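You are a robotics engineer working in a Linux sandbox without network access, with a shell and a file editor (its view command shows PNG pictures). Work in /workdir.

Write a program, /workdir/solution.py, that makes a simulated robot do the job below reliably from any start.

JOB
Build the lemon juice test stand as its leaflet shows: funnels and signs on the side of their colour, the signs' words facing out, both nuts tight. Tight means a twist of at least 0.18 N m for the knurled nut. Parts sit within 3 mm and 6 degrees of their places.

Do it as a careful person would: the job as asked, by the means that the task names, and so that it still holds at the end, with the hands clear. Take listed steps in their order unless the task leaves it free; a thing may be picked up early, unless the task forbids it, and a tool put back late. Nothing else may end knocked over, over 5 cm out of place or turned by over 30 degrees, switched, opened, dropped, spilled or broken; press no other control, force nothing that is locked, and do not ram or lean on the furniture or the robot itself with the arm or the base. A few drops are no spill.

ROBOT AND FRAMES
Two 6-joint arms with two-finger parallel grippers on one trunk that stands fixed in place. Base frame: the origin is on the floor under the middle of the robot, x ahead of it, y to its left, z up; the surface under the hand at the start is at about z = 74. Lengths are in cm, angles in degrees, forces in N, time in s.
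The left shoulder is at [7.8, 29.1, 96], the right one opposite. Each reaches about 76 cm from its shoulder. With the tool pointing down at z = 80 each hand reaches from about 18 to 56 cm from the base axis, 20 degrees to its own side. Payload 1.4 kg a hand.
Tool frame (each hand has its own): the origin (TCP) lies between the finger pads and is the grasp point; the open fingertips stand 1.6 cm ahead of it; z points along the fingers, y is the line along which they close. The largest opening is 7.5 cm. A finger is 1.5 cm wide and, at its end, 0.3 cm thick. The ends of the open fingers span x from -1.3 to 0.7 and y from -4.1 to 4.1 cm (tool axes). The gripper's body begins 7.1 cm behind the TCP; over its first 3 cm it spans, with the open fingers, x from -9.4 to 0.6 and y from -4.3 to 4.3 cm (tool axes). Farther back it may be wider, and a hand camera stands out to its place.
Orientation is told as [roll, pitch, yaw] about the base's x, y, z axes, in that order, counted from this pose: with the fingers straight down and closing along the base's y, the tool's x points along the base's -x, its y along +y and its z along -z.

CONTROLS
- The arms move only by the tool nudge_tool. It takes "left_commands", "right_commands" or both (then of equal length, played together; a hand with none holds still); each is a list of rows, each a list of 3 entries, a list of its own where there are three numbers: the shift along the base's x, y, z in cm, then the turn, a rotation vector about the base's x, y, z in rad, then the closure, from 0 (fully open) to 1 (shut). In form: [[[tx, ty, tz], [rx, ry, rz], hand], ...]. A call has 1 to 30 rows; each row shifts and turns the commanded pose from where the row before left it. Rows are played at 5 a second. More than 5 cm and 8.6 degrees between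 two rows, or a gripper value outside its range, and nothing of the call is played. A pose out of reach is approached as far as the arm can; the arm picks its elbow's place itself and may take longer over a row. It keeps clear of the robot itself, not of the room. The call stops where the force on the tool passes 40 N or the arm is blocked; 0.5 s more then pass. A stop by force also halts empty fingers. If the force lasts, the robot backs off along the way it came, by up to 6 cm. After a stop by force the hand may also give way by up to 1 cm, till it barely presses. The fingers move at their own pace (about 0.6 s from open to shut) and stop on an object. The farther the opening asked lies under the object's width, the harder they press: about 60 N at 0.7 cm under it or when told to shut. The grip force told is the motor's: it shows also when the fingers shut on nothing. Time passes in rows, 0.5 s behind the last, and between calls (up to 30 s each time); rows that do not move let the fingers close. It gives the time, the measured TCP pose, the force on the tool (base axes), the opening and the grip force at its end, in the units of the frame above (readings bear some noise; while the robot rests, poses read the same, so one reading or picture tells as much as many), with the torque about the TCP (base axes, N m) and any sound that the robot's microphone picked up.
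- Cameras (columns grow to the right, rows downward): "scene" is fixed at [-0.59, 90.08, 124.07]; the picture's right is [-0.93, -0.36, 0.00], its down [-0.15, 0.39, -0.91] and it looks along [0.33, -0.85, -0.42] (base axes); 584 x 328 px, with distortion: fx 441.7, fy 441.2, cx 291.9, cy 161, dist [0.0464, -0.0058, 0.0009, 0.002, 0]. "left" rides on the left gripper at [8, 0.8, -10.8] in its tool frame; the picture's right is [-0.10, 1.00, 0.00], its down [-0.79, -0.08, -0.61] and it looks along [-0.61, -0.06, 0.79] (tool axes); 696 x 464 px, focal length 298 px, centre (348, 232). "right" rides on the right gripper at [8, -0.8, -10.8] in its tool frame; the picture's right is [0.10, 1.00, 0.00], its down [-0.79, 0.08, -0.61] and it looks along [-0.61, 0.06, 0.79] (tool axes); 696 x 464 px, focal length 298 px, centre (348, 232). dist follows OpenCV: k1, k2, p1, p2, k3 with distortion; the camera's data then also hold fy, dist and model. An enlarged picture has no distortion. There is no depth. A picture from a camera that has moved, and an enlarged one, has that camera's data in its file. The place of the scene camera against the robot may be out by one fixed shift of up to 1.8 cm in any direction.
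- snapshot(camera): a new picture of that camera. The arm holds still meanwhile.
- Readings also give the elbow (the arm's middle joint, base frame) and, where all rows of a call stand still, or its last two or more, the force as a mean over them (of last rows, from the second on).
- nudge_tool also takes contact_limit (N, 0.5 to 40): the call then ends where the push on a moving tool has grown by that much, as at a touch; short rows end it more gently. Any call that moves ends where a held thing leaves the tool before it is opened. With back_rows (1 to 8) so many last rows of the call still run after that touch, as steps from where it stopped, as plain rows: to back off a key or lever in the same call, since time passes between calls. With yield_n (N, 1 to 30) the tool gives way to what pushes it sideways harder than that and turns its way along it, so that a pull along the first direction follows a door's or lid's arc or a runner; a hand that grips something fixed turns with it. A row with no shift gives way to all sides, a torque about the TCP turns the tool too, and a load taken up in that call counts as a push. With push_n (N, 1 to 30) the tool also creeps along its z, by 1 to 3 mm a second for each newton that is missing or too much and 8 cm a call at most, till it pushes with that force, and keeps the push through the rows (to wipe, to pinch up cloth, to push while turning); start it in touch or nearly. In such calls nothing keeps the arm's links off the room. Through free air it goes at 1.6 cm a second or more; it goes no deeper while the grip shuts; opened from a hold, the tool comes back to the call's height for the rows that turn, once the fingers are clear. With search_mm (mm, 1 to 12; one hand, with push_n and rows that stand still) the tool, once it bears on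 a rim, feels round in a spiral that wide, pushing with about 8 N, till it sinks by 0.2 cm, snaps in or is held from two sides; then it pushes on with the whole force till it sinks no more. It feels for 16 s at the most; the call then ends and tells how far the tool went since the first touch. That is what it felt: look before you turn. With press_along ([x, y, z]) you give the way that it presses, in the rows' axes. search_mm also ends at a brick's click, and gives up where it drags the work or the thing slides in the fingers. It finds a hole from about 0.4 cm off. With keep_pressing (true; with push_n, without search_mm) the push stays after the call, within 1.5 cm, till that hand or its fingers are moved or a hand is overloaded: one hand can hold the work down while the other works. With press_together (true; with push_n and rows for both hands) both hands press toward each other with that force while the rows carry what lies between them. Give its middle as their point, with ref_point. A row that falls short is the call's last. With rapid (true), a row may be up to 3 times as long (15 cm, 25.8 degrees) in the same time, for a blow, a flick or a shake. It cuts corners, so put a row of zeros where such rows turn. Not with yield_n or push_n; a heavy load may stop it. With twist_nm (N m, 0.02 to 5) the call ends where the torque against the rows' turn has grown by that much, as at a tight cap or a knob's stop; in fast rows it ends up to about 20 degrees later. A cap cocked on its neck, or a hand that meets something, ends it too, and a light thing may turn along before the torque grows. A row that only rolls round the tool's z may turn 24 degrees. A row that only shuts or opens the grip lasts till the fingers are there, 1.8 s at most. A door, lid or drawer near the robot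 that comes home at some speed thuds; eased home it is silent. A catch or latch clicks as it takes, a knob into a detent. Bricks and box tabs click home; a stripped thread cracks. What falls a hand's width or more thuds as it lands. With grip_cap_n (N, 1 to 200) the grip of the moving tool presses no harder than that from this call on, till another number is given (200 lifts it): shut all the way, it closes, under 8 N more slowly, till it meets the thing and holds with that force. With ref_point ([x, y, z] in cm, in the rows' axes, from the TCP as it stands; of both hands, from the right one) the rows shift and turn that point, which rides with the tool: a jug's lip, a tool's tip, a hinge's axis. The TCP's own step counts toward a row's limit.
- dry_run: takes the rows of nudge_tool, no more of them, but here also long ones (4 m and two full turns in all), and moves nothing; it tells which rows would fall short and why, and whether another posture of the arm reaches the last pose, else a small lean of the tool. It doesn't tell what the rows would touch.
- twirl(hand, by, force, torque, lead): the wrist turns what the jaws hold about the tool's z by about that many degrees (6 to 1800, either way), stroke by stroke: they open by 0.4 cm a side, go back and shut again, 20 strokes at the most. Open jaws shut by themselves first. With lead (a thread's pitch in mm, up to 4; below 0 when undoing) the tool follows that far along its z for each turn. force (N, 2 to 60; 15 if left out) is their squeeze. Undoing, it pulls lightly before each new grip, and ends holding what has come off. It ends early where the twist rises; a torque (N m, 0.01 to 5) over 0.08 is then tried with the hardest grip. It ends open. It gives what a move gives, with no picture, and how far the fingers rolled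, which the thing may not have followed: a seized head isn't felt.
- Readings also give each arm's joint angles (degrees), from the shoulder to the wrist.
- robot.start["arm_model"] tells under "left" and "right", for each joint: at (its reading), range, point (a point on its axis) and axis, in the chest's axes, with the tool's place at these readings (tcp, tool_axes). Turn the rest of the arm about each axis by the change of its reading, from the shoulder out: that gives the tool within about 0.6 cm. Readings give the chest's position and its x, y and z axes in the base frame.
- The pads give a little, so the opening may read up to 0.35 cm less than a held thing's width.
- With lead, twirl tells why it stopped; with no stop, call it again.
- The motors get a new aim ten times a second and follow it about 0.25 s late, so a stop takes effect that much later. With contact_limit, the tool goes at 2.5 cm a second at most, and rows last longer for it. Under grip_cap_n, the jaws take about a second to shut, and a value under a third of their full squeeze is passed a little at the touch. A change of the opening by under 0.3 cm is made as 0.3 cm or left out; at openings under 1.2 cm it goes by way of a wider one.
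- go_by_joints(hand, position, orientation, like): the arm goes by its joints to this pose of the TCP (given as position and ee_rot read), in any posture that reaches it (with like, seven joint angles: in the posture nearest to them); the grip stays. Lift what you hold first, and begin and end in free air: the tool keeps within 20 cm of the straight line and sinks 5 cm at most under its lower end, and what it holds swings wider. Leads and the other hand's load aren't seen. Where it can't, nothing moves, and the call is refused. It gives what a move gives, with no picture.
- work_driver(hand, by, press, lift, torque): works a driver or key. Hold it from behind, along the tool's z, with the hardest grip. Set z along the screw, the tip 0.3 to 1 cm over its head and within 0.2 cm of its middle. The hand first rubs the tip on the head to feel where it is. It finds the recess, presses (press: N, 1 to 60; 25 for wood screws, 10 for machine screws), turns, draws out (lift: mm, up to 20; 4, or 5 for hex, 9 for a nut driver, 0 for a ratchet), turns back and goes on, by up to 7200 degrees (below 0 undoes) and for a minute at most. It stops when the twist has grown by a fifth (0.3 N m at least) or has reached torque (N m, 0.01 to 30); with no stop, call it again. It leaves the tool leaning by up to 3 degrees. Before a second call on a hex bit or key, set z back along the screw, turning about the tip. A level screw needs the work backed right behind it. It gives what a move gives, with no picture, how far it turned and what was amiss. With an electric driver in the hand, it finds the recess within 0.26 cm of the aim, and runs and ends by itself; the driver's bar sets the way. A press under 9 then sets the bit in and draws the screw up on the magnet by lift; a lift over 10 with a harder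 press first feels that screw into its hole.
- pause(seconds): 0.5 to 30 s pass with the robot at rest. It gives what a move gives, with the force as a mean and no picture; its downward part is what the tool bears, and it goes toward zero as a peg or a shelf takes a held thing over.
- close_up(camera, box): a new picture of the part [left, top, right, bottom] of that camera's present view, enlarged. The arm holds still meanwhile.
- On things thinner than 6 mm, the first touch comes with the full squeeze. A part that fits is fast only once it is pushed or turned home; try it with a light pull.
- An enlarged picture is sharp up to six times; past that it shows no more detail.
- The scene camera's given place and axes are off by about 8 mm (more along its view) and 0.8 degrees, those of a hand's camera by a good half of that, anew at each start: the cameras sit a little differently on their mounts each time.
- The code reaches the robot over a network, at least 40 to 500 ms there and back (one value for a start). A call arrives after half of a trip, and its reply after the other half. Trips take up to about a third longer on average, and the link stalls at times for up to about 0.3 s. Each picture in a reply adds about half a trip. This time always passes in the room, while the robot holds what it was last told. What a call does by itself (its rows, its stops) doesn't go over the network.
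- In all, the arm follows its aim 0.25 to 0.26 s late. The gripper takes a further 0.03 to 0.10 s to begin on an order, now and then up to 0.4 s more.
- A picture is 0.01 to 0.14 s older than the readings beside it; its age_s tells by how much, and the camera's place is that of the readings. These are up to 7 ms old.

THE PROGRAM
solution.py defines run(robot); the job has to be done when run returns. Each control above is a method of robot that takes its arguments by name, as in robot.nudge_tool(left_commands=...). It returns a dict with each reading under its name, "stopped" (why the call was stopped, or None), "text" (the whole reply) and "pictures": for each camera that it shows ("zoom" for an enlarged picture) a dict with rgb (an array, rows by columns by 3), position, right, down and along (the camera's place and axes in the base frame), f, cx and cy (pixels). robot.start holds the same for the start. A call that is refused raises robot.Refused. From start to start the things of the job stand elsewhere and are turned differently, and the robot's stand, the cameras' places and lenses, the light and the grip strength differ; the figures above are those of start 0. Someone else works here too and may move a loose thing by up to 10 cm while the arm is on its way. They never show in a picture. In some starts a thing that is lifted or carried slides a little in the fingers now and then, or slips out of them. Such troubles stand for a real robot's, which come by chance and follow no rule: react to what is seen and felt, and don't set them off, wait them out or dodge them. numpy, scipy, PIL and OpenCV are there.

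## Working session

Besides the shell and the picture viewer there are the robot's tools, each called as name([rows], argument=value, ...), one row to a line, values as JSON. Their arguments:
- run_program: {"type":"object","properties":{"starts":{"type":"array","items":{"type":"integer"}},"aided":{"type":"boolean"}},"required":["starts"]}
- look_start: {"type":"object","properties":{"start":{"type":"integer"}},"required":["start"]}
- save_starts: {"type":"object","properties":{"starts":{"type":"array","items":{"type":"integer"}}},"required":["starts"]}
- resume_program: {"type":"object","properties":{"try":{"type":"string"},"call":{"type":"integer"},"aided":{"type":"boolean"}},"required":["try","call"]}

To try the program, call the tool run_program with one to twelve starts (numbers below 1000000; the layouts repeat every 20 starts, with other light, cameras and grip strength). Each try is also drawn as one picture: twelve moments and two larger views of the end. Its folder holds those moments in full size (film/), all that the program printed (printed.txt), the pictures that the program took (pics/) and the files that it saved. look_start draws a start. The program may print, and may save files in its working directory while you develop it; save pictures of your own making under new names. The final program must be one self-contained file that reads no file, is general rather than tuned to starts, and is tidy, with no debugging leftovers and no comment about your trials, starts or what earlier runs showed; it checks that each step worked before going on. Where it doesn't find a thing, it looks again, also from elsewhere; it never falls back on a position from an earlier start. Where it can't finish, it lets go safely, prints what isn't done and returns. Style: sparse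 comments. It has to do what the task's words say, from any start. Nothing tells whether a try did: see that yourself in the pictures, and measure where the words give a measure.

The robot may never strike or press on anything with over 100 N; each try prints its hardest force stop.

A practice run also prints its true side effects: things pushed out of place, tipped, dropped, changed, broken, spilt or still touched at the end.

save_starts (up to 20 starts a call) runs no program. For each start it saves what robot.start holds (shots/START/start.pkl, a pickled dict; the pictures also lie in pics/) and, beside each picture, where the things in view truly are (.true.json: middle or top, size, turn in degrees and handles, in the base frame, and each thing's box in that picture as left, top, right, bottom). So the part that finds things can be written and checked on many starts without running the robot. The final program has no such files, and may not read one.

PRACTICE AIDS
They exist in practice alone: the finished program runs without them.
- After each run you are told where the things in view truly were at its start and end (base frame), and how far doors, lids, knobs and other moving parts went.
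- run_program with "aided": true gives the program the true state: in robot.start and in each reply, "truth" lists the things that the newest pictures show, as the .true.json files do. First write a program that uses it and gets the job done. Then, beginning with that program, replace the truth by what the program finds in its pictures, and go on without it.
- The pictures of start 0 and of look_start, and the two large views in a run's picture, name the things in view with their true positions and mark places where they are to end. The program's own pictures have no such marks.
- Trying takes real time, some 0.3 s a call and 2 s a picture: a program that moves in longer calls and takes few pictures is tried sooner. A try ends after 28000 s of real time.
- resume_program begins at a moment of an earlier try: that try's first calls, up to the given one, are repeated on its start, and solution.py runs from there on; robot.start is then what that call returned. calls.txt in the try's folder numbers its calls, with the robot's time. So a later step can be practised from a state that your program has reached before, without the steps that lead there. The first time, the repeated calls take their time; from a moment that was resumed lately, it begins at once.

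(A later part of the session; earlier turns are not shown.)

run_program(starts=[40,41,43,44,45,46,47,48,50,52,54,55], aided=true)

```text
start 40: the program did not end by itself; ended at 410 s after 251 calls; force stops 0; side effects: jt bridge is still touched; picture: runs/040_start40/film.png
truly, at the start (base frame, cm): marble slab middle [44.0, 4.0, 75.1], turned -101.0 degrees; funnel bridge middle [30.9, 4.5, 74.6], turned -90.0 degrees; square post middle [52.0, 36.6, 81.4], turned -79.0 degrees; test glass middle [27.8, 44.2, 77.8], turned -43.0 degrees; blue sign middle [47.8, 27.7, 77.7], turned -79.0 degrees; blue funnel middle [66.7, -37.2, 76.7], turned -74.0 degrees; pip sieve middle [36.3, -21.1, 75.6], turned 177.0 degrees; reamer cone middle [21.5, 0.7, 76.7], turned 163.0 degrees; square post middle [53.3, 29.5, 81.4], turned -79.0 degrees; test glass middle [27.2, 35.1, 77.8], turned 159.0 degrees; red sign middle [46.1, 36.3, 77.7], turned -79.0 degrees; red funnel middle [53.4, -21.8, 76.7], turned -118.0 degrees; pip sieve middle [30.1, -34.3, 75.6], turned -23.0 degrees; reamer cone middle [40.6, -33.1, 76.7], turned -130.0 degrees; knurled nut middle [35.6, 23.3, 74.8], turned -103.0 degrees; knurled nut middle [23.8, 7.9, 74.8], turned 1.0 degrees
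truly, at the end (base frame, cm): marble slab middle [44.0, 4.0, 75.1], turned -101.0 degrees; funnel bridge middle [31.0, 4.4, 77.9], turned -91.0 degrees; square post middle [47.3, 16.0, 81.6], turned -101.0 degrees; test glass middle [46.0, 8.9, 79.3], turned -100.0 degrees; blue funnel middle [66.7, -37.2, 76.7], turned -74.0 degrees; pip sieve middle [36.3, -21.1, 75.6], turned 177.0 degrees; reamer cone middle [21.5, 0.7, 76.7], turned 163.0 degrees; square post middle [42.7, -8.5, 81.6], turned -102.0 degrees; test glass middle [43.9, -1.3, 79.3], turned 89.0 degrees; red sign middle [37.9, -5.8, 77.5], turned -101.0 degrees; red funnel middle [53.4, -21.8, 76.7], turned -118.0 degrees; pip sieve middle [30.1, -34.3, 75.6], turned -23.0 degrees; reamer cone middle [40.6, -33.1, 76.7], turned -130.0 degrees; knurled nut middle [35.6, 23.3, 74.8], turned -103.0 degrees; knurled nut middle [23.8, 7.9, 74.8], turned 1.0 degrees; post holder middle [50.0, 32.6, 75.2], turned -79.0 degrees

start 41: the program ran to its end; ended at 1647 s after 792 calls; force stops 0; side effects: none; picture: runs/040_start41/film.png
truly, at the start (base frame, cm): marble slab middle [44.3, -4.1, 75.1], turned -87.0 degrees; funnel bridge middle [28.2, -7.0, 74.6], turned -89.0 degrees; square post middle [49.5, 25.7, 81.4], turned -102.0 degrees; test glass middle [56.4, -1.3, 77.8], turned 109.0 degrees; blue sign middle [42.1, 19.1, 77.7], turned -102.0 degrees; blue funnel middle [55.5, -44.3, 76.7], turned 89.0 degrees; pip sieve middle [38.8, -25.3, 75.6], turned -91.0 degrees; reamer cone middle [25.4, -30.7, 76.7], turned -48.0 degrees; square post middle [47.9, 18.7, 81.4], turned -102.0 degrees; test glass middle [48.9, 37.4, 77.8], turned -65.0 degrees; red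 sign middle [44.0, 27.7, 77.7], turned -102.0 degrees; red funnel middle [50.8, -26.5, 76.7], turned 85.0 degrees; pip sieve middle [41.3, -38.9, 75.6], turned -85.0 degrees; reamer cone middle [28.9, -43.0, 76.7], turned -43.0 degrees; knurled nut middle [55.3, 7.1, 74.8], turned 172.0 degrees; knurled nut middle [33.4, 12.8, 74.8], turned 47.0 degrees
truly, at the end (base frame, cm): marble slab middle [44.3, -4.1, 75.1], turned -87.0 degrees; funnel bridge middle [45.2, -4.1, 87.0], turned -87.0 degrees; square post middle [44.6, 8.3, 81.6], turned -88.0 degrees; test glass middle [45.5, -9.3, 79.3], turned 127.0 degrees; blue sign middle [39.5, 6.4, 77.5], turned -87.0 degrees; blue funnel middle [43.9, 0.9, 87.9], turned -86.0 degrees; pip sieve middle [45.4, -9.5, 91.2], turned -86.0 degrees; reamer cone middle [45.4, -9.5, 92.7], turned -87.0 degrees; square post middle [46.0, -16.5, 81.6], turned -88.0 degrees; test glass middle [44.9, 1.2, 79.3], turned -122.0 degrees; red sign middle [40.8, -15.2, 77.5], turned -87.0 degrees; red funnel middle [44.5, -9.4, 87.9], turned -85.0 degrees; pip sieve middle [44.8, 0.9, 91.2], turned -86.0 degrees; reamer cone middle [44.7, 0.9, 92.7], turned 94.0 degrees; knurled nut middle [46.0, -16.5, 88.4], turned -78.0 degrees; knurled nut middle [44.6, 8.3, 88.4], turned -31.0 degrees
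The stand is built.

start 43: the program ran to its end; ended at 915 s after 547 calls; force stops 0; side effects: none; picture: runs/040_start43/film.png
truly, at the start (base frame, cm): marble slab middle [58.3, -2.9, 75.1], turned -76.0 degrees; funnel bridge middle [38.9, -14.5, 74.6], turned -91.0 degrees; square post middle [62.1, 32.5, 81.4], turned -74.0 degrees; test glass middle [36.4, 6.2, 77.8], turned 34.0 degrees; blue sign middle [58.7, 23.2, 77.7], turned -74.0 degrees; blue funnel middle [63.3, -38.7, 76.7], turned -70.0 degrees; pip sieve middle [48.3, -27.5, 75.6], turned -89.0 degrees; reamer cone middle [38.7, -35.2, 76.7], turned -153.0 degrees; square post middle [64.1, 25.5, 81.4], turned -74.0 degrees; test glass middle [43.0, 16.4, 77.8], turned 123.0 degrees; red sign middle [56.3, 31.7, 77.7], turned -74.0 degrees; red funnel middle [60.0, -25.2, 76.7], turned -87.0 degrees; pip sieve middle [49.4, -47.3, 75.6], turned 26.0 degrees; reamer cone middle [35.6, -44.3, 76.7], turned 27.0 degrees; knurled nut middle [46.4, 27.3, 74.8], turned 107.0 degrees; knurled nut middle [36.8, 34.8, 74.8], turned -94.0 degrees
truly, at the end (base frame, cm): marble slab middle [58.3, -2.9, 75.1], turned -76.0 degrees; funnel bridge middle [59.2, -2.6, 87.0], turned -76.0 degrees; square post middle [56.2, 9.5, 81.6], turned -74.0 degrees; test glass middle [60.6, -7.7, 79.3], turned -11.0 degrees; blue sign middle [51.6, 6.6, 77.5], turned -75.0 degrees; blue funnel middle [63.3, -38.7, 76.7], turned -70.0 degrees; pip sieve middle [48.3, -27.5, 75.6], turned -89.0 degrees; reamer cone middle [38.7, -35.2, 76.7], turned -153.0 degrees; square post middle [62.4, -14.7, 81.6], turned -165.0 degrees; test glass middle [58.0, 2.4, 79.3], turned 122.0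 degrees; red sign middle [57.0, -14.4, 77.5], turned -76.0 degrees; red funnel middle [60.0, -25.2, 76.7], turned -87.0 degrees; pip sieve middle [49.4, -47.3, 75.6], turned 26.0 degrees; reamer cone middle [35.6, -44.3, 76.7], turned 27.0 degrees; knurled nut middle [61.3, -14.4, 88.8], turned 58.0 degrees; knurled nut middle [36.8, 34.8, 74.8], turned -94.0 degrees
Stopped: the nut is not on its stud.
Not done: nut on the red side, nut on the blue side, funnel on the red side, funnel on the blue side, sieve on the red side, sieve on the blue side, cone on the red side, cone on the blue side

start 44: the program ran to its end; ended at 2210 s after 1166 calls; force stops 0; side effects: none; picture: runs/040_start44/film.png
truly, at the start (base frame, cm): marble slab middle [50.4, 0.3, 75.1], turned -88.0 degrees; funnel bridge middle [34.8, 7.8, 74.6], turned -79.0 degrees; square post middle [56.1, 37.6, 81.4], turned -88.0 degrees; test glass middle [40.4, 38.7, 77.8], turned 7.0 degrees; blue sign middle [50.6, 29.3, 77.7], turned -88.0 degrees; blue funnel middle [60.9, -40.3, 76.7], turned 150.0 degrees; pip sieve middle [36.3, -16.1, 75.6], turned -70.0 degrees; reamer cone middle [25.4, -11.9, 76.7], turned -121.0 degrees; square post middle [56.4, 30.4, 81.4], turned -88.0 degrees; test glass middle [28.2, 39.3, 77.8], turned 68.0 degrees; red sign middle [50.2, 38.1, 77.7], turned -88.0 degrees; red funnel middle [49.3, -21.5, 76.7], turned -84.0 degrees; pip sieve middle [41.3, -35.0, 75.6], turned 161.0 degrees; reamer cone middle [25.7, -29.8, 76.7], turned -123.0 degrees; knurled nut middle [39.2, 31.6, 74.8], turned 21.0 degrees; knurled nut middle [23.2, -1.8, 74.8], turned -147.0 degrees
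truly, at the end (base frame, cm): marble slab middle [50.4, 0.3, 75.1], turned -88.0 degrees; funnel bridge middle [51.3, 0.3, 87.0], turned -87.0 degrees; square post middle [50.8, 12.8, 81.6], turned -90.0 degrees; test glass middle [51.5, -4.8, 79.3], turned -51.0 degrees; blue sign middle [45.7, 10.9, 77.5], turned -88.0 degrees; blue funnel middle [50.3, 5.4, 87.9], turned -90.0 degrees; pip sieve middle [51.6, -4.7, 91.2], turned -88.0 degrees; reamer cone middle [51.7, -4.7, 92.7], turned -179.0 degrees; square post middle [51.9, -12.1, 81.6], turned -89.0 degrees; test glass middle [51.1, 5.6, 79.3], turned -18.0 degrees; red sign middle [46.6, -10.7, 77.5], turned -88.0 degrees; red funnel middle [50.7, -4.9, 87.9], turned -87.0 degrees; pip sieve middle [51.3, 5.4, 91.2], turned -87.0 degrees; reamer cone middle [51.3, 5.4, 92.7], turned -88.0 degrees; knurled nut middle [50.8, 12.8, 88.4], turned -137.0 degrees; knurled nut middle [51.9, -12.1, 88.4], turned -93.0 degrees
The stand is built.

start 45: the program ran to its end; ended at 630 s after 332 calls; force stops 0; side effects: none; picture: runs/040_start45/film.png
truly, at the start (base frame, cm): marble slab middle [58.4, -1.2, 75.1], turned -77.0 degrees; funnel bridge middle [42.0, 1.1, 74.6], turned -96.0 degrees; square post middle [68.4, 31.9, 81.4], turned -90.0 degrees; test glass middle [38.9, 27.7, 77.8], turned -57.0 degrees; blue sign middle [62.7, 23.9, 77.7], turned -90.0 degrees; blue funnel middle [69.5, -43.1, 76.7], turned 81.0 degrees; pip sieve middle [42.1, -44.9, 75.6], turned -159.0 degrees; reamer cone middle [38.9, -30.5, 76.7], turned 129.0 degrees; square post middle [68.5, 24.7, 81.4], turned -90.0 degrees; test glass middle [51.0, 35.8, 77.8], turned 174.0 degrees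; red sign middle [62.6, 32.7, 77.7], turned -90.0 degrees; red funnel middle [61.9, -24.5, 76.7], turned -83.0 degrees; pip sieve middle [48.9, -25.7, 75.6], turned 3.0 degrees; reamer cone middle [54.1, -50.5, 76.7], turned -141.0 degrees; knurled nut middle [45.3, 22.8, 74.8], turned -81.0 degrees; knurled nut middle [33.7, 12.4, 74.8], turned -95.0 degrees
truly, at the end (base frame, cm): marble slab middle [58.4, -1.2, 75.1], turned -77.0 degrees; funnel bridge middle [54.9, 0.3, 78.8], turned -77.0 degrees; square post middle [56.7, 11.2, 81.6], turned -77.0 degrees; test glass middle [60.5, -6.0, 79.3], turned -90.0 degrees; blue sign middle [51.7, 8.4, 77.5], turned -77.0 degrees; blue funnel middle [69.5, -43.1, 76.7], turned 81.0 degrees; pip sieve middle [42.1, -44.9, 75.6], turned -159.0 degrees; reamer cone middle [38.9, -30.5, 76.7], turned 129.0 degrees; square post middle [62.1, -13.2, 81.6], turned -167.0 degrees; test glass middle [58.3, 4.2, 79.3], turned 155.0 degrees; red sign middle [56.4, -12.7, 77.5], turned -77.0 degrees; red funnel middle [61.9, -24.5, 76.7], turned -83.0 degrees; pip sieve middle [48.9, -25.7, 75.6], turned 3.0 degrees; reamer cone middle [54.1, -50.5, 76.7], turned -141.0 degrees; knurled nut middle [45.3, 22.8, 74.8], turned -81.0 degrees; knurled nut middle [33.7, 12.4, 74.8], turned -95.0 degrees
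Stopped: the bridge is not to be found.
Not done: bridge, nut on the red side, nut on the blue side, funnel on the red side, funnel on the blue side, sieve on the red side, sieve on the blue side, cone on the red side, cone on the blue side

start 46: the program ran to its end; ended at 534 s after 319 calls; force stops 0; side effects: none; picture: runs/040_start46/film.png
truly, at the start (base frame, cm): marble slab middle [47.3, -4.6, 75.1], turned -95.0 degrees; funnel bridge middle [32.9, -5.1, 74.6], turned -99.0 degrees; square post middle [55.6, 24.4, 81.4], turned -103.0 degrees; test glass middle [23.8, 6.8, 77.8], turned 177.0 degrees; blue sign middle [48.1, 17.9, 77.7], turned -103.0 degrees; blue funnel middle [51.6, -39.6, 76.7], turned -171.0 degrees; pip sieve middle [34.2, -29.4, 75.6], turned -32.0 degrees; reamer cone middle [22.3, -10.5, 76.7], turned 155.0 degrees; square post middle [54.0, 17.4, 81.4], turned -103.0 degrees; test glass middle [31.9, 26.6, 77.8], turned -8.0 degrees; red sign middle [50.1, 26.5, 77.7], turned -103.0 degrees; red funnel middle [51.5, -27.2, 76.7], turned -93.0 degrees; pip sieve middle [28.2, -47.7, 75.6], turned -142.0 degrees; reamer cone middle [40.0, -40.9, 76.7], turned 64.0 degrees; knurled nut middle [38.0, 17.3, 74.8], turned -160.0 degrees; knurled nut middle [28.3, 18.2, 74.8], turned 131.0 degrees
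truly, at the end (base frame, cm): marble slab middle [47.3, -4.6, 75.1], turned -95.0 degrees; funnel bridge middle [48.2, -4.6, 87.0], turned -95.0 degrees; square post middle [49.4, 7.8, 81.6], turned -95.0 degrees; test glass middle [47.8, -9.8, 79.3], turned 127.0 degrees; blue sign middle [44.0, 6.5, 77.5], turned -95.0 degrees; blue funnel middle [51.6, -39.6, 76.7], turned -171.0 degrees; pip sieve middle [34.2, -29.4, 75.6], turned -32.0 degrees; reamer cone middle [22.3, -10.5, 76.7], turned 155.0 degrees; square post middle [47.3, -17.1, 81.6], turned -95.0 degrees; test glass middle [48.7, 0.6, 79.3], turned -28.0 degrees; red sign middle [42.0, -14.9, 77.5], turned -95.0 degrees; red funnel middle [51.5, -27.2, 76.7], turned -93.0 degrees; pip sieve middle [28.2, -47.7, 75.6], turned -142.0 degrees; reamer cone middle [40.0, -40.9, 76.7], turned 64.0 degrees; knurled nut middle [38.0, 17.3, 74.8], turned -160.0 degrees; knurled nut middle [28.3, 18.2, 74.8], turned 131.0 degrees
Stopped: the bridge is not to be found.
Not done: bridge, nut on the red side, nut on the blue side, funnel on the red side, funnel on the blue side, sieve on the red side, sieve on the blue side, cone on the red side, cone on the blue side

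start 47: the program ran to its end; ended at 1915 s after 1045 calls; force stops 0; side effects: none; picture: runs/040_start47/film.png
truly, at the start (base frame, cm): marble slab middle [54.9, 2.7, 75.1], turned -75.0 degrees; funnel bridge middle [36.5, 1.5, 74.6], turned -91.0 degrees; square post middle [60.2, 32.3, 81.4], turned -94.0 degrees; test glass middle [32.3, 22.5, 77.8], turned -73.0 degrees; blue sign middle [53.9, 24.7, 77.7], turned -94.0 degrees; blue funnel middle [75.3, -34.0, 76.7], turned -168.0 degrees; pip sieve middle [39.6, -19.6, 75.6], turned 176.0 degrees; reamer cone middle [25.8, -27.3, 76.7], turned 147.0 degrees; square post middle [59.7, 25.1, 81.4], turned -94.0 degrees; test glass middle [42.4, 34.1, 77.8], turned -138.0 degrees; red sign middle [54.5, 33.4, 77.7], turned -94.0 degrees; red funnel middle [55.6, -21.5, 76.7], turned 173.0 degrees; pip sieve middle [51.0, -33.9, 75.6], turned 165.0 degrees; reamer cone middle [36.8, -44.2, 76.7], turned -48.0 degrees; knurled nut middle [43.3, 43.3, 74.8], turned -138.0 degrees; knurled nut middle [26.7, 12.0, 74.8], turned -108.0 degrees
truly, at the end (base frame, cm): marble slab middle [54.9, 2.7, 75.1], turned -75.0 degrees; funnel bridge middle [55.9, 3.0, 87.0], turned -75.0 degrees; square post middle [52.6, 15.1, 81.6], turned -78.0 degrees; test glass middle [57.2, -2.1, 79.3], turned -56.0 degrees; blue sign middle [48.1, 12.0, 77.5], turned -75.0 degrees; blue funnel middle [53.7, 7.8, 87.9], turned -75.0 degrees; pip sieve middle [57.4, -2.0, 91.2], turned -164.0 degrees; reamer cone middle [57.5, -2.1, 92.7], turned -164.0 degrees; square post middle [59.1, -9.1, 81.6], turned -166.0 degrees; test glass middle [54.5, 8.1, 79.3], turned 179.0 degrees; red sign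 middle [53.7, -8.8, 77.5], turned -75.0 degrees; red funnel middle [56.5, -2.3, 87.9], turned -73.0 degrees; pip sieve middle [54.7, 8.1, 91.2], turned -165.0 degrees; reamer cone middle [54.7, 8.1, 92.7], turned 16.0 degrees; knurled nut middle [52.6, 15.1, 88.4], turned 39.0 degrees; knurled nut middle [59.1, -9.1, 88.4], turned 167.0 degrees
The stand is built.

start 48: the program ran to its end; ended at 2171 s after 1076 calls; force stops 0; side effects: none; picture: runs/040_start48/film.png
truly, at the start (base frame, cm): marble slab middle [52.3, 8.3, 75.1], turned 99.0 degrees; funnel bridge middle [34.4, -13.3, 74.6], turned -86.0 degrees; square post middle [60.2, 44.1, 81.4], turned -70.0 degrees; test glass middle [36.0, 23.8, 77.8], turned -20.0 degrees; blue sign middle [57.4, 34.6, 77.7], turned -70.0 degrees; blue funnel middle [61.4, -30.3, 76.7], turned -100.0 degrees; pip sieve middle [48.9, -15.7, 75.6], turned -67.0 degrees; reamer cone middle [54.3, -40.4, 76.7], turned 140.0 degrees; square post middle [62.6, 37.3, 81.4], turned -70.0 degrees; test glass middle [75.6, 30.8, 77.8], turned 94.0 degrees; red sign middle [54.4, 42.9, 77.7], turned -70.0 degrees; red funnel middle [61.6, -15.5, 76.7], turned -93.0 degrees; pip sieve middle [48.5, -28.7, 75.6], turned -90.0 degrees; reamer cone middle [72.0, -26.9, 76.7], turned -92.0 degrees; knurled nut middle [45.0, 47.9, 74.8], turned -156.0 degrees; knurled nut middle [35.5, 30.9, 74.8], turned 5.0 degrees
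truly, at the end (base frame, cm): marble slab middle [52.3, 8.3, 75.1], turned 99.0 degrees; funnel bridge middle [51.4, 8.1, 87.0], turned -81.0 degrees; square post middle [53.1, -4.2, 81.6], turned -83.0 degrees; test glass middle [50.5, 13.3, 79.3], turned -15.0 degrees; blue sign middle [58.1, -1.8, 77.5], turned 99.0 degrees; blue funnel middle [53.2, 3.1, 87.9], turned 98.0 degrees; pip sieve middle [50.5, 13.1, 91.2], turned -81.0 degrees; reamer cone middle [52.3, 3.0, 92.7], turned -171.0 degrees; square post middle [49.4, 20.5, 81.6], turned -83.0 degrees; test glass middle [52.1, 3.1, 79.3], turned 39.0 degrees; red sign middle [54.8, 19.7, 77.5], turned 98.0 degrees; red funnel middle [51.4, 13.3, 87.9], turned 98.0 degrees; pip sieve middle [52.3, 2.9, 91.2], turned -81.0 degrees; reamer cone middle [50.6, 13.1, 92.7], turned -81.0 degrees; knurled nut middle [53.2, -4.2, 88.4], turned 103.0 degrees; knurled nut middle [49.4, 20.5, 88.4], turned 50.0 degrees
The stand is built.

start 50: the program ran to its end; ended at 1948 s after 959 calls; force stops 0; side effects: none; picture: runs/040_start50/film.png
truly, at the start (base frame, cm): marble slab middle [55.4, 12.6, 75.1], turned -96.0 degrees; funnel bridge middle [38.5, 13.2, 74.6], turned 94.0 degrees; square post middle [53.4, 42.4, 81.4], turned -93.0 degrees; test glass middle [49.1, 60.0, 77.8], turned 72.0 degrees; blue sign middle [47.1, 34.8, 77.7], turned -93.0 degrees; blue funnel middle [64.6, -23.1, 76.7], turned -64.0 degrees; pip sieve middle [51.2, -21.3, 75.6], turned 90.0 degrees; reamer cone middle [29.6, -13.3, 76.7], turned 4.0 degrees; square post middle [52.9, 35.2, 81.4], turned -93.0 degrees; test glass middle [65.9, 41.0, 77.8], turned 42.0 degrees; red sign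 middle [47.6, 43.6, 77.7], turned -93.0 degrees; red funnel middle [58.6, -9.8, 76.7], turned 106.0 degrees; pip sieve middle [40.3, -31.7, 75.6], turned -96.0 degrees; reamer cone middle [37.7, -19.7, 76.7], turned 82.0 degrees; knurled nut middle [29.2, 27.1, 74.8], turned 174.0 degrees; knurled nut middle [52.5, 50.9, 74.8], turned -13.0 degrees
truly, at the end (base frame, cm): marble slab middle [55.4, 12.6, 75.1], turned -96.0 degrees; funnel bridge middle [56.3, 12.5, 87.0], turned 84.0 degrees; square post middle [57.7, 24.9, 81.6], turned -98.0 degrees; test glass middle [56.9, 17.6, 79.3], turned -37.0 degrees; blue sign middle [52.3, 23.7, 77.5], turned -96.0 degrees; blue funnel middle [56.0, 17.7, 87.9], turned -95.0 degrees; pip sieve middle [56.0, 7.2, 91.2], turned 174.0 degrees; reamer cone middle [29.6, -13.3, 76.7], turned 4.0 degrees; square post middle [55.1, 0.0, 81.6], turned -98.0 degrees; test glass middle [55.8, 7.3, 79.3], turned 13.0 degrees; red sign middle [50.1, 2.3, 77.5], turned -96.0 degrees; red funnel middle [54.9, 7.3, 87.9], turned -96.0 degrees; pip sieve middle [57.0, 17.6, 91.2], turned -6.0 degrees; reamer cone middle [36.7, 11.8, 76.7], turned 97.0 degrees; knurled nut middle [55.1, 0.0, 88.4], turned 111.0 degrees; knurled nut middle [57.7, 24.9, 88.4], turned 68.0 degrees
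Stopped: the cone could not be put in its place.
Not done: cone on the red side, cone on the blue side

start 52: the program ran to its end; ended at 2174 s after 978 calls; force stops 0; side effects: none; picture: runs/040_start52/film.png
truly, at the start (base frame, cm): marble slab middle [53.2, -4.1, 75.1], turned -82.0 degrees; funnel bridge middle [40.1, -5.6, 74.6], turned -90.0 degrees; square post middle [53.8, 27.1, 81.4], turned -79.0 degrees; test glass middle [68.5, 37.6, 77.8], turned -29.0 degrees; blue sign middle [49.6, 18.1, 77.7], turned -79.0 degrees; blue funnel middle [72.2, -43.9, 76.7], turned 67.0 degrees; pip sieve middle [50.3, -40.0, 75.6], turned -23.0 degrees; reamer cone middle [31.5, -8.8, 76.7], turned -2.0 degrees; square post middle [55.2, 20.0, 81.4], turned -79.0 degrees; test glass middle [50.0, 38.3, 77.8], turned 62.0 degrees; red sign middle [48.0, 26.8, 77.7], turned -79.0 degrees; red funnel middle [64.6, -30.0, 76.7], turned -109.0 degrees; pip sieve middle [37.3, -43.4, 75.6], turned 157.0 degrees; reamer cone middle [36.9, -25.3, 76.7], turned 122.0 degrees; knurled nut middle [41.0, 12.9, 74.8], turned -76.0 degrees; knurled nut middle [38.1, 18.8, 74.8], turned -146.0 degrees
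truly, at the end (base frame, cm): marble slab middle [53.2, -4.1, 75.1], turned -82.0 degrees; funnel bridge middle [54.2, -4.0, 87.0], turned -82.0 degrees; square post middle [52.5, 8.4, 81.6], turned -83.0 degrees; test glass middle [53.5, 1.1, 79.3], turned -36.0 degrees; blue sign middle [47.6, 5.9, 77.5], turned -82.0 degrees; blue funnel middle [52.6, 0.9, 87.9], turned -80.0 degrees; pip sieve middle [54.7, -9.1, 91.2], turned 7.0 degrees; reamer cone middle [54.8, -9.1, 92.7], turned 7.0 degrees; square post middle [56.0, -16.4, 81.6], turned -173.0 degrees; test glass middle [55.0, -9.2, 79.3], turned 10.0 degrees; red sign middle [50.6, -15.4, 77.5], turned -82.0 degrees; red funnel middle [53.9, -9.3, 87.9], turned -81.0 degrees; pip sieve middle [53.5, 1.1, 91.2], turned -172.0 degrees; reamer cone middle [53.5, 1.1, 92.7], turned -172.0 degrees; knurled nut middle [56.0, -16.4, 88.4], turned -132.0 degrees; knurled nut middle [52.5, 8.4, 88.4], turned 48.0 degrees
The stand is built.

start 54: the program did not end by itself; ended at 417 s after 296 calls; force stops 0; side effects: none; picture: runs/040_start54/film.png
truly, at the start (base frame, cm): marble slab middle [41.5, -2.4, 75.1], turned -91.0 degrees; funnel bridge middle [30.5, -3.7, 74.6], turned -90.0 degrees; square post middle [51.6, 30.0, 81.4], turned -99.0 degrees; test glass middle [26.0, 15.2, 77.8], turned -179.0 degrees; blue sign middle [44.6, 23.1, 77.7], turned -99.0 degrees; blue funnel middle [61.3, -40.5, 76.7], turned 179.0 degrees; pip sieve middle [34.5, -25.9, 75.6], turned -113.0 degrees; reamer cone middle [54.2, -5.6, 76.7], turned 87.0 degrees; square post middle [50.5, 22.9, 81.4], turned -99.0 degrees; test glass middle [29.4, 34.8, 77.8], turned -97.0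 degrees; red sign middle [46.1, 31.8, 77.7], turned -99.0 degrees; red funnel middle [50.6, -26.9, 76.7], turned 89.0 degrees; pip sieve middle [33.4, -46.8, 75.6], turned 117.0 degrees; reamer cone middle [22.9, -10.4, 76.7], turned -73.0 degrees; knurled nut middle [29.5, 22.9, 74.8], turned -105.0 degrees; knurled nut middle [44.5, 44.1, 74.8], turned -76.0 degrees
truly, at the end (base frame, cm): marble slab middle [41.5, -2.4, 75.1], turned -91.0 degrees; funnel bridge middle [30.5, -3.7, 74.6], turned -90.0 degrees; square post middle [42.8, 10.1, 81.6], turned -91.0 degrees; test glass middle [42.4, -7.6, 79.3], turned 149.0 degrees; blue sign middle [37.6, 8.5, 77.5], turned -91.0 degrees; blue funnel middle [61.3, -40.5, 76.7], turned 179.0 degrees; pip sieve middle [34.5, -25.9, 75.6], turned -113.0 degrees; reamer cone middle [54.2, -5.6, 76.7], turned 87.0 degrees; square post middle [42.3, -14.9, 81.6], turned -180.0 degrees; test glass middle [42.6, 2.9, 79.3], turned -159.0 degrees; red sign middle [37.1, -13.1, 77.5], turned -91.0 degrees; red funnel middle [50.6, -26.9, 76.7], turned 89.0 degrees; pip sieve middle [33.4, -46.8, 75.6], turned 117.0 degrees; reamer cone middle [22.9, -10.4, 76.7], turned -73.0 degrees; knurled nut middle [29.5, 22.9, 74.8], turned -105.0 degrees; post holder middle [48.4, 26.9, 75.2], turned -99.0 degrees

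start 55: the program ran to its end; ended at 2124 s after 1100 calls; force stops 0; side effects: none; picture: runs/040_start55/film.png
truly, at the start (base frame, cm): marble slab middle [58.6, -1.8, 75.1], turned -90.0 degrees; funnel bridge middle [38.8, -3.0, 74.6], turned -91.0 degrees; square post middle [64.9, 31.2, 81.4], turned -98.0 degrees; test glass middle [41.4, 31.2, 77.8], turned 77.0 degrees; blue sign middle [58.1, 24.0, 77.7], turned -98.0 degrees; blue funnel middle [65.4, -44.0, 76.7], turned -26.0 degrees; pip sieve middle [47.1, -26.5, 75.6], turned -74.0 degrees; reamer cone middle [35.6, -28.9, 76.7], turned -111.0 degrees; square post middle [64.0, 24.0, 81.4], turned -98.0 degrees; test glass middle [51.6, 27.7, 77.8], turned -79.0 degrees; red sign middle [59.3, 32.8, 77.7], turned -98.0 degrees; red funnel middle [62.8, -26.6, 76.7], turned 96.0 degrees; pip sieve middle [45.3, -40.5, 75.6], turned 86.0 degrees; reamer cone middle [35.1, -38.7, 76.7], turned -136.0 degrees; knurled nut middle [45.1, -6.9, 74.8], turned 65.0 degrees; knurled nut middle [31.0, -5.6, 74.8], turned -174.0 degrees
truly, at the end (base frame, cm): marble slab middle [58.6, -1.8, 75.1], turned -90.0 degrees; funnel bridge middle [59.6, -1.8, 87.0], turned -89.0 degrees; square post middle [59.5, 10.7, 81.6], turned -91.0 degrees; test glass middle [59.6, 3.3, 79.3], turned 48.0 degrees; blue sign middle [54.4, 8.9, 77.5], turned -90.0 degrees; blue funnel middle [58.7, 3.3, 87.9], turned -91.0 degrees; pip sieve middle [59.5, -7.1, 91.2], turned -1.0 degrees; reamer cone middle [59.6, -7.1, 92.7], turned -91.0 degrees; square post middle [59.7, -14.4, 81.6], turned 179.0 degrees; test glass middle [59.6, -7.1, 79.3], turned -107.0 degrees; red sign middle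 [54.5, -12.7, 77.5], turned -90.0 degrees; red funnel middle [58.7, -7.1, 87.9], turned -90.0 degrees; pip sieve middle [59.7, 3.3, 91.2], turned 179.0 degrees; reamer cone middle [59.8, 3.3, 92.7], turned -1.0 degrees; knurled nut middle [59.7, -14.4, 88.4], turned 26.0 degrees; knurled nut middle [59.5, 10.8, 88.4], turned -136.0 degrees
The stand is built.
```

```bash
cd /workdir; for s in 40 54; do echo == $s; cat runs/040_start$s/printed.txt | tail -20; tail -25 runs/040_start$s/say.txt | cut -c1-220; tail -3 runs/040_start$s/calls.txt | cut -c1-300; ls runs/040_start$s | grep -v "^p[0-9]" | tr '\n' ' '; done
```

```text
== 40
    held post 0.88 0.76 54 [ 0.    0.01  0.01 -0.05  0.03  0.08] 
    base slab 0.92 0.81 202 [ 0.05  0.28 -0.14  0.6   0.02  0.07]
    came [ 0.01 -0.16  1.97 -0.22 -0.   -0.04]
     trim 2 [-0.03  0.05 -0.35 -0.    0.08  0.01]
    held post 0.92 0.89 54 [ 0.    0.    0.   -0.04  0.02  0.02] 
    base slab 0.92 0.82 185 [-0.02 -0.01 -0.03  0.02  0.02  0.05]
     trim 6 [-0.25  0.15 -0.49  0.15  0.5   0.1 ]
    probe 1.6 [ 0.01 -0.09  1.35  0.16  0.3  -0.17]
    wiggle [ 0.12 -0.1   0.78  0.23  0.21 -0.27]
    down [ 0.11 -0.11 -0.14  0.25  0.24 -0.04]
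    held post 0.88 0.83 42 [ 0.01  0.01 -0.   -0.09  0.05  0.02] 
    base slab 0.9 0.79 181 [ 0.01 -0.05 -0.02 -0.05 -0.01 -0.08]
    seen [ 0.07 -0.03 -0.11  0.4   0.28  0.03]
    TRUE [('square post', [47.4, 16.0, 81.6], -101.0, 0), ('square post', [42.7, -8.5, 81.6], -102.0, 0), ('post holder', [50.0, 32.6, 75.2], -79.0, 0)]
    see post 0.89 0.82 63 [-0.06  0.06  0.05 -0.29  0.09 -0.1 ]
    result [-0.01  0.03 -0.03  0.05 -0.22 -0.06] True
    TRUE [('square post', [47.3, 16.0, 81.6], -101.0, 0), ('square post', [42.7, -8.5, 81.6], -102.0, 0), ('post holder', [50.0, 32.6, 75.2], -79.0, 0)]
CK 242 post-1 390.1 326 34
390.1 243 bridge [('pick', 'left', 0, [29.67,  4.53])), ('table', 'left', 0, [29.5,  3.5])), ('pick', 'left', 7, [29.5,  3.5])), ('seat', 'left', 7, [43.93,  3.91]))]
    see bridge 0.91 0.81 217 [-0.03 -0.26  0.33 -0.74  0.06 -0.31]
    came [ 0.03  0.03 -0.09 -0.07 -0.05 -0.04]
     trim 1 [-0.08  0.05 -0.09  0.04  0.2  -0.05]
    width 6.63
    held bridge 0.85 0.73 190 [-0.18  0.01  0.02  0.66 -0.09  0.14] 
    held bridge 0.83 0.76 190 [ 0.05  0.01  0.02 -0.14  1.46  0.11] 
249 406.8 s snapshot
250 409.4 s nudge_tool
251 409.6 s snapshot
calls.txt ck_0046_survey.pkl ck_0077_sign1.pkl ck_0111_sign-1.pkl ck_0141_glass1.pkl ck_0168_glass-1.pkl ck_0203_post1.pkl ck_0242_post-1.pkl film film.png fits.pkl pics printed.txt say.txt solution.py == 54
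    see post 0.85 0.59 77 [-0.09  0.19  0.17  0.22  0.09 -0.44]
    came [-0.03  0.16  0.02  0.21  0.03  0.37]
     trim 1 [-0.03  0.04  0.05 -0.24  0.05  0.3 ]
    width 1.75
    held post 0.88 0.81 45 [ 0.09  0.02 -0.03 -0.02  0.52  0.08] 
    held post 0.86 0.56 68 [0.24 0.01 1.23 0.03 0.17 0.83] SLID
393.5 276 post [('seat', 'left', 8, [42.56,  9.93]))]
    held post 0.86 0.52 68 [-0.02  0.   -0.   -0.   -0.12  0.05] 
    base slab 0.88 0.73 199 [-0.18  0.3  -0.11 -0.18  0.47 -0.04]
    came [ 0.05 -0.07  1.97 -0.23 -0.09 -0.32]
     trim 2 [-0.16  0.1  -0.35  0.25  0.27  0.29]
    held post 0.86 0.69 68 [ 0.01  0.   -0.   -0.01  0.08 -0.02] 
    base slab 0.89 0.81 191 [ 0.02 -0.    0.02 -0.04  0.05  0.1 ]
     trim 1 [-0.18  0.1  -0.4   0.19  0.4   0.38]
    probe 1.6 [ 0.03  0.02  1.25  0.18  0.32 -0.34]
    wiggle [ 0.08  0.06  0.63  0.43  0.58 -0.43]
    down [ 0.05  0.03 -0.05  0.43  0.61 -0.31]
    held post 0.89 0.73 51 [ 0.    0.    0.   -0.    0.   -0.03] 
    base slab 0.87 0.77 181 [-0.02 -0.    0.   -0.05  0.02 -0.04]
    seen [ 0.06  0.04 -0.05  0.47  0.59 -0.24]
    TRUE [('square post', [42.9, 10.1, 81.6], -91.0, 1), ('square post', [42.3, -14.9, 81.6], -180.0, 0), ('post holder', [48.4, 26.9, 75.2], -99.0, 0)]
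    see post 0.91 0.87 77 [-0.08  0.02 -0.01 -0.38  0.1  -0.39]
    result [-0.03  0.07 -0.07  0.   -0.2  -0.54] True
    TRUE [('square post', [42.8, 10.1, 81.6], -91.0, 0), ('square post', [42.3, -14.9, 81.6], -180.0, 0), ('post holder', [48.4, 26.9, 75.2], -99.0, 0)]
CK 296 post-1 416.9 348 37
294 414.5 s nudge_tool
295 416.9 s nudge_tool
296 416.9 s close_up
calls.txt ck_0046_survey.pkl ck_0083_sign1.pkl ck_0112_sign-1.pkl ck_0140_glass1.pkl ck_0171_glass-1.pkl ck_0266_post1.pkl ck_0296_post-1.pkl film film.png fits.pkl pics printed.txt say.txt solution.py 
```

```bash
cd /workdir && for s in 43 45 46; do echo == $s; tail -42 runs/040_start$s/say.txt | cut -c1-200 | grep -v "File\|\^\^"; done; free -m
```

```text
== 43
    wiggle [ 0.2   0.07  0.27 -0.29  0.04  0.12]
    held nut 0.85 0.85 66 [-0.01  0.    0.   -0.01 -0.24  0.01] 
    base bridge 0.84 0.73 166 [ 0.15  0.04  0.04 -0.1  -0.01  0.2 ]
    seen [ 0.01  0.01  0.21 -0.12 -0.17 -0.09]
    TRUE [('knurled nut', [62.1, -14.7, 89.4], 61.0, 1), ('knurled nut', [36.8, 34.8, 74.8], -94.0, 0)]
    TROUBLE the nut does not go in
862.1 512 nut [('seat', 'right', 33, [ 62.45, -15.45]))]
    held nut 0.86 0.75 66 [-0.    0.    0.   -0.09 -0.15  0.07] 
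    base bridge 0.8 0.67 153 [-0.22 -0.04 -0.12 -0.18 -0.21 -0.79]
    came [ 0.01 -0.09  0.8   0.18  0.14 -0.28]
     trim 1 [-0.04 -0.06 -0.3  -0.66 -0.04 -0.  ]
    held nut 0.82 0.83 67 [-0.    0.   -0.   -0.   -0.07  0.  ] 
    base bridge 0.78 0.6 146 [ 0.03 -0.    0.02 -0.02  0.04  0.02]
     trim 4 [-0.02  0.01 -0.37 -0.22  0.25 -0.55]
    probe 0.4 [-0.03  0.02  0.26  0.08  0.2   0.58]
    wiggle [ 0.39  0.12  0.27  0.32 -0.72  0.59]
    held nut 0.85 0.85 66 [ 0.    0.    0.   -0.01  0.03  0.01] 
    base bridge 0.79 0.59 122 [ 0.21  0.11  0.06 -0.08 -0.04  0.5 ]
    seen [ 0.08 -0.02  0.19  0.42 -0.65  0.1 ]
    TRUE [('knurled nut', [62.1, -14.6, 89.4], 46.0, 0), ('knurled nut', [36.8, 34.8, 74.8], -94.0, 0)]
    see nut 0.34 0.29 84 [-0.58 -0.4  -0.13  0.11 -0.03  0.  ]
    see nut 0.46 0.38 169 [-0.38  0.41  0.04  0.02  0.01 -0.  ]
    result [-0.3   0.37  0.24  0.02  0.33 15.08] True
    TRUE [('knurled nut', [61.3, -14.4, 88.8], 58.0, 48), ('knurled nut', [36.8, 34.8, 74.8], -94.0, 0)]
    base bridge 0.84 0.61 257 [-0.18  0.08 -0.03  0.69  0.21 -0.02]
    see nut 0.4 0.34 84 [ 0.65  0.1   0.19  0.14 -0.04  0.  ]
    TRUE [('knurled nut', [61.3, -14.4, 88.8], 58.0, 48), ('knurled nut', [36.8, 34.8, 74.8], -94.0, 0)]
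    base bridge 0.79 0.49 248 [-0.12  0.07 -0.02 -0.08  0.22  0.13]
    see nut 0.27 0.21 84 [ 0.15 -0.21 -0.29  0.04 -0.03  0.  ]
Traceback (most recent call last):
<run_path>.Trouble: the nut is not on its stud

== 45
603.1 321 bridge [('seat', 'right', 43, [59.22, -1.59]))]
   STOP 321 stopped in row 17 (right hand): the held thing left the tool; the commanded pose is now the measured one
   RESET []
    DROP [58.88 -1.59 92.87]
    TRUE [('funnel bridge', [54.9, 0.3, 78.8], -77.0, 127)]
    see bridge 0.25 0.05 161 [ 0.04 -0.05 -0.09 -0.14  0.12 -0.12]
Traceback (most recent call last):
<run_path>.Dropped: the bridge has slipped out

During handling of the above exception, another exception occurred:

Traceback (most recent call last):
<run_path>.Trouble: the bridge is not to be found

== 46
    TRUE [('funnel bridge', [48.2, -4.6, 87.0], -95.0, 0)]
    see bridge 0.15 0.07 160 [ 0.04  0.03  0.09 -0.04 -0.2  -0.04]
Traceback (most recent call last):
<run_path>.Dropped: the bridge has slipped out

During handling of the above exception, another exception occurred:

Traceback (most recent call last):
<run_path>.Trouble: the bridge is not to be found

               total        used        free      shared  buff/cache   available
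Mem:            3984         371        2691          13        1164        3613
Swap:              0           0           0
```

```bash
cd /workdir && for s in 45 46; do echo == $s; grep -n "CK.*post-1" runs/040_start$s/say.txt; sed -n "$(grep -n 'CK.*post-1' runs/040_start$s/say.txt | cut -d: -f1),\$p" runs/040_start$s/say.txt | cut -c1-200 | grep -v "File\|\^\^" | head -50; done; grep -c DROP runs/040_*/say.txt;  grep -c SLID runs/040_*/say.txt; grep -h "SLID\|DROP" runs/040_*/say.txt | cut -c1-120
```

```text
== 45
228:CK 311 post-1 585.0 514 51
CK 311 post-1 585.0 514 51
585.0 312 bridge [('pick', 'right', 42, [41.8 ,  0.85])), ('seat', 'right', 42, [59.22, -1.59]))]
    see bridge 0.9 0.8 232 [-0.01  0.24  0.08  0.12  0.13  0.05]
    came [-0.03 -0.01 -0.07 -0.1   0.3  -0.04]
     trim 0 [-0.09 -0.08 -0.09 -0.21  0.32 -0.1 ]
    width 6.51
    held bridge 0.88 0.78 199 [ 0.12 -0.01 -0.03 -0.05  0.43  0.14] 
    held bridge 0.89 0.86 199 [ 0.   -0.   -0.01  0.04  0.12  0.04] 
603.1 321 bridge [('seat', 'right', 43, [59.22, -1.59]))]
   STOP 321 stopped in row 17 (right hand): the held thing left the tool; the commanded pose is now the measured one
   RESET []
    DROP [58.88 -1.59 92.87]
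    TRUE [('funnel bridge', [54.9, 0.3, 78.8], -77.0, 127)]
    see bridge 0.25 0.05 161 [ 0.04 -0.05 -0.09 -0.14  0.12 -0.12]
Traceback (most recent call last):
<run_path>.Dropped: the bridge has slipped out

During handling of the above exception, another exception occurred:

Traceback (most recent call last):
<run_path>.Trouble: the bridge is not to be found

== 46
216:CK 255 post-1 403.4 327 37
CK 255 post-1 403.4 327 37
403.4 256 bridge [('pick', 'right', 21, [33.9 , -5.23])), ('seat', 'right', 21, [49.48, -4.77]))]
    TROUBLE the arm did not get there
408.2 257 bridge [('pick', 'right', 21, [33.9 , -5.23])), ('seat', 'right', 21, [49.48, -4.77]))]
    TROUBLE the arm did not get there
409.9 258 bridge [('pick', 'left', 7, [33.9 , -5.23])), ('table', 'left', 7, [41.5, 32.5])), ('pick', 'left', 35, [41.5, 32.5])), ('seat', 'left', 35, [49.48, -4.77]))]
    see bridge 0.9 0.81 222 [ 0.11 -0.07  0.08 -0.71  0.09 -0.22]
    came [ 0.23 -0.1  -0.84 -0.24 -0.26  0.58]
     trim 3 [-0.24  0.29 -0.76  0.41  1.04 -0.6 ]
    sank [ 0.03  0.01  0.   -0.47  0.38 -0.45]
    width 6.6
    held bridge 0.86 0.74 198 [ 0.19  0.03 -0.04  0.61  0.1  -0.25] 
    held bridge 0.81 0.72 198 [ 0.    0.01 -0.    0.03 -0.1  -0.01] 
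440.2 270 bridge [('table', 'left', 7, [41.5, 32.5])), ('pick', 'left', 35, [41.5, 32.5])), ('seat', 'left', 35, [49.48, -4.77]))]
    held bridge 0.82 0.7 198 [ 0.01  0.   -0.   -0.02  0.18 -0.01] 
    set [-0.24 -0.03 -0.13 -0.12  0.33 -0.18]
    see bridge 0.88 0.74 225 [ 0.14  0.13 -0.07 -0.39  0.11  0.07]
461.0 278 bridge [('pick', 'left', 35, [41.43, 32.6 ])), ('seat', 'left', 35, [49.48, -4.77]))]
    see bridge 0.89 0.8 232 [-0.    0.12  0.    0.31 -0.   -0.02]
    came [-0.16 -0.11 -0.11 -0.36  0.52  0.08]
     trim 1 [-0.06 -0.06 -0.05 -0.23  0.27  0.03]
    width 6.56
    held bridge 0.9 0.76 201 [ 0.13  0.02 -0.04  0.32  0.18  0.31] 
    held bridge 0.88 0.82 203 [ 0.01  0.01  0.01 -0.07 -0.05  0.23] 
473.2 287 bridge [('seat', 'left', 35, [49.48, -4.77]))]
    held bridge 0.86 0.67 313 [ 0.34  0.03  0.57 -0.34  3.01  0.22] 
    base slab 0.76 0.53 184 [ 0.14 -0.01 -0.12 -0.3  -0.2   0.02]
    came [-0.23 -0.1   2.27  0.29  0.34 -0.07]
     trim 1 [ 0.03  0.03 -0.21 -0.6   0.27 -0.12]
    held bridge 0.85 0.69 317 [-0.01 -0.    0.   -0.   -0.47 -0.05] 
    base slab 0.71 0.53 170 [ 0.06  0.01  0.11 -0.2   0.29  0.1 ]
     trim 5 [-0.03  0.02 -0.27 -1.17  1.82 -0.04]
    probe 2.2 [-0.03  0.03  1.64  1.8  -1.18 -0.  ]
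   STOP 305 stopped in row 7 (left hand): the held thing left the tool; the commanded pose is now the measured one
   RESET []
    DROP [49.83 -5.62 86.7 ]
    TRUE [('funnel bridge', [48.2, -4.6, 87.0], -95.0, 0)]
    see bridge 0.15 0.07 160 [ 0.04  0.03  0.09 -0.04 -0.2  -0.04]
Traceback (most recent call last):
<run_path>.Dropped: the bridge has slipped out

During handling of the above exception, another exception occurred:

runs/040_start40/say.txt:0
runs/040_start41/say.txt:0
runs/040_start43/say.txt:0
runs/040_start44/say.txt:0
runs/040_start45/say.txt:1
runs/040_start46/say.txt:1
runs/040_start47/say.txt:0
runs/040_start48/say.txt:2
runs/040_start50/say.txt:0
runs/040_start52/say.txt:0
runs/040_start54/say.txt:0
runs/040_start55/say.txt:0
runs/040_start40/say.txt:0
runs/040_start41/say.txt:1
runs/040_start43/say.txt:1
runs/040_start44/say.txt:2
runs/040_start45/say.txt:4
runs/040_start46/say.txt:1
runs/040_start47/say.txt:3
runs/040_start48/say.txt:3
runs/040_start50/say.txt:1
runs/040_start52/say.txt:2
runs/040_start54/say.txt:1
runs/040_start55/say.txt:2
    held blue funnel 0.7 0.48 165 [-0.04 -0.05  0.26  2.41 -1.06  3.05] SLID
    held red sign 0.99 0.97 66 [ 0.01  0.15 -0.04 -2.69 -0.36 -1.79] SLID
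    held red sign 0.95 0.9 55 [ 0.03 -0.04  0.36 -0.57 -2.44 -0.05] SLID
    held blue funnel 0.69 0.41 140 [-0.14  0.18 -0.12 -1.32 -0.39  1.96] SLID
    held red sign 0.89 0.18 76 [ 0.2   0.03 -0.2   0.1   0.42 -0.8 ] SLID
    held red sign 0.99 0.98 68 [ 0.29  0.07 -0.11 -0.95  1.13 -1.15] SLID
    held red sign 0.95 0.87 46 [-0.03  0.    0.02  0.04 -0.84 -0.03] SLID
    held post 0.82 0.69 65 [ 1.1   0.13  1.02 -1.38  2.31 -0.3 ] SLID
    DROP [58.88 -1.59 92.87]
    held glass 0.67 0.48 132 [ 0.06 -0.05 -0.04  0.34 -1.27 -0.17] SLID
    DROP [49.83 -5.62 86.7 ]
    held post 0.82 0.63 44 [ 0.   -0.05 -0.2   0.43  3.99  0.72] SLID
    held post 0.81 0.77 69 [-0.01 -0.07  0.13  1.22  3.26  1.07] SLID
    held blue funnel 0.62 0.47 61 [-0.07 -0.13  0.06 -0.27  0.33 -0.88] SLID
    held glass 0.75 0.53 111 [-0.08 -0.   -0.04  0.11 -1.93 -0.04] SLID
    DROP [72.2  31.94 85.48]
    DROP [ 33.96 -13.69  78.83]
    held blue funnel 0.84 0.7 106 [-0.08 -0.12 -0.1   1.14 -0.1  -1.12] SLID
    held cone 0.89 0.73 103 [ 0.01  0.01  0.21 -3.    4.19 -1.87] SLID
    held glass 0.7 0.52 98 [-0.04  0.03  0.19 -0.99 -0.03  0.47] SLID
    held blue funnel 0.78 0.58 153 [-0.45 -0.22 -0.27  1.29 -0.3  -0.77] SLID
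    held blue funnel 0.79 0.57 156 [ 0.41 -0.34 -0.    2.38 -0.16 -3.8 ] SLID
    held post 0.86 0.56 68 [0.24 0.01 1.23 0.03 0.17 0.83] SLID
    held glass 0.81 0.72 83 [ 0.17 -0.01 -0.2   0.08  2.31 -0.09] SLID
    held red funnel 0.69 0.6 67 [-0.04  0.01 -0.13 -0.04 -0.91 -0.09] SLID
```

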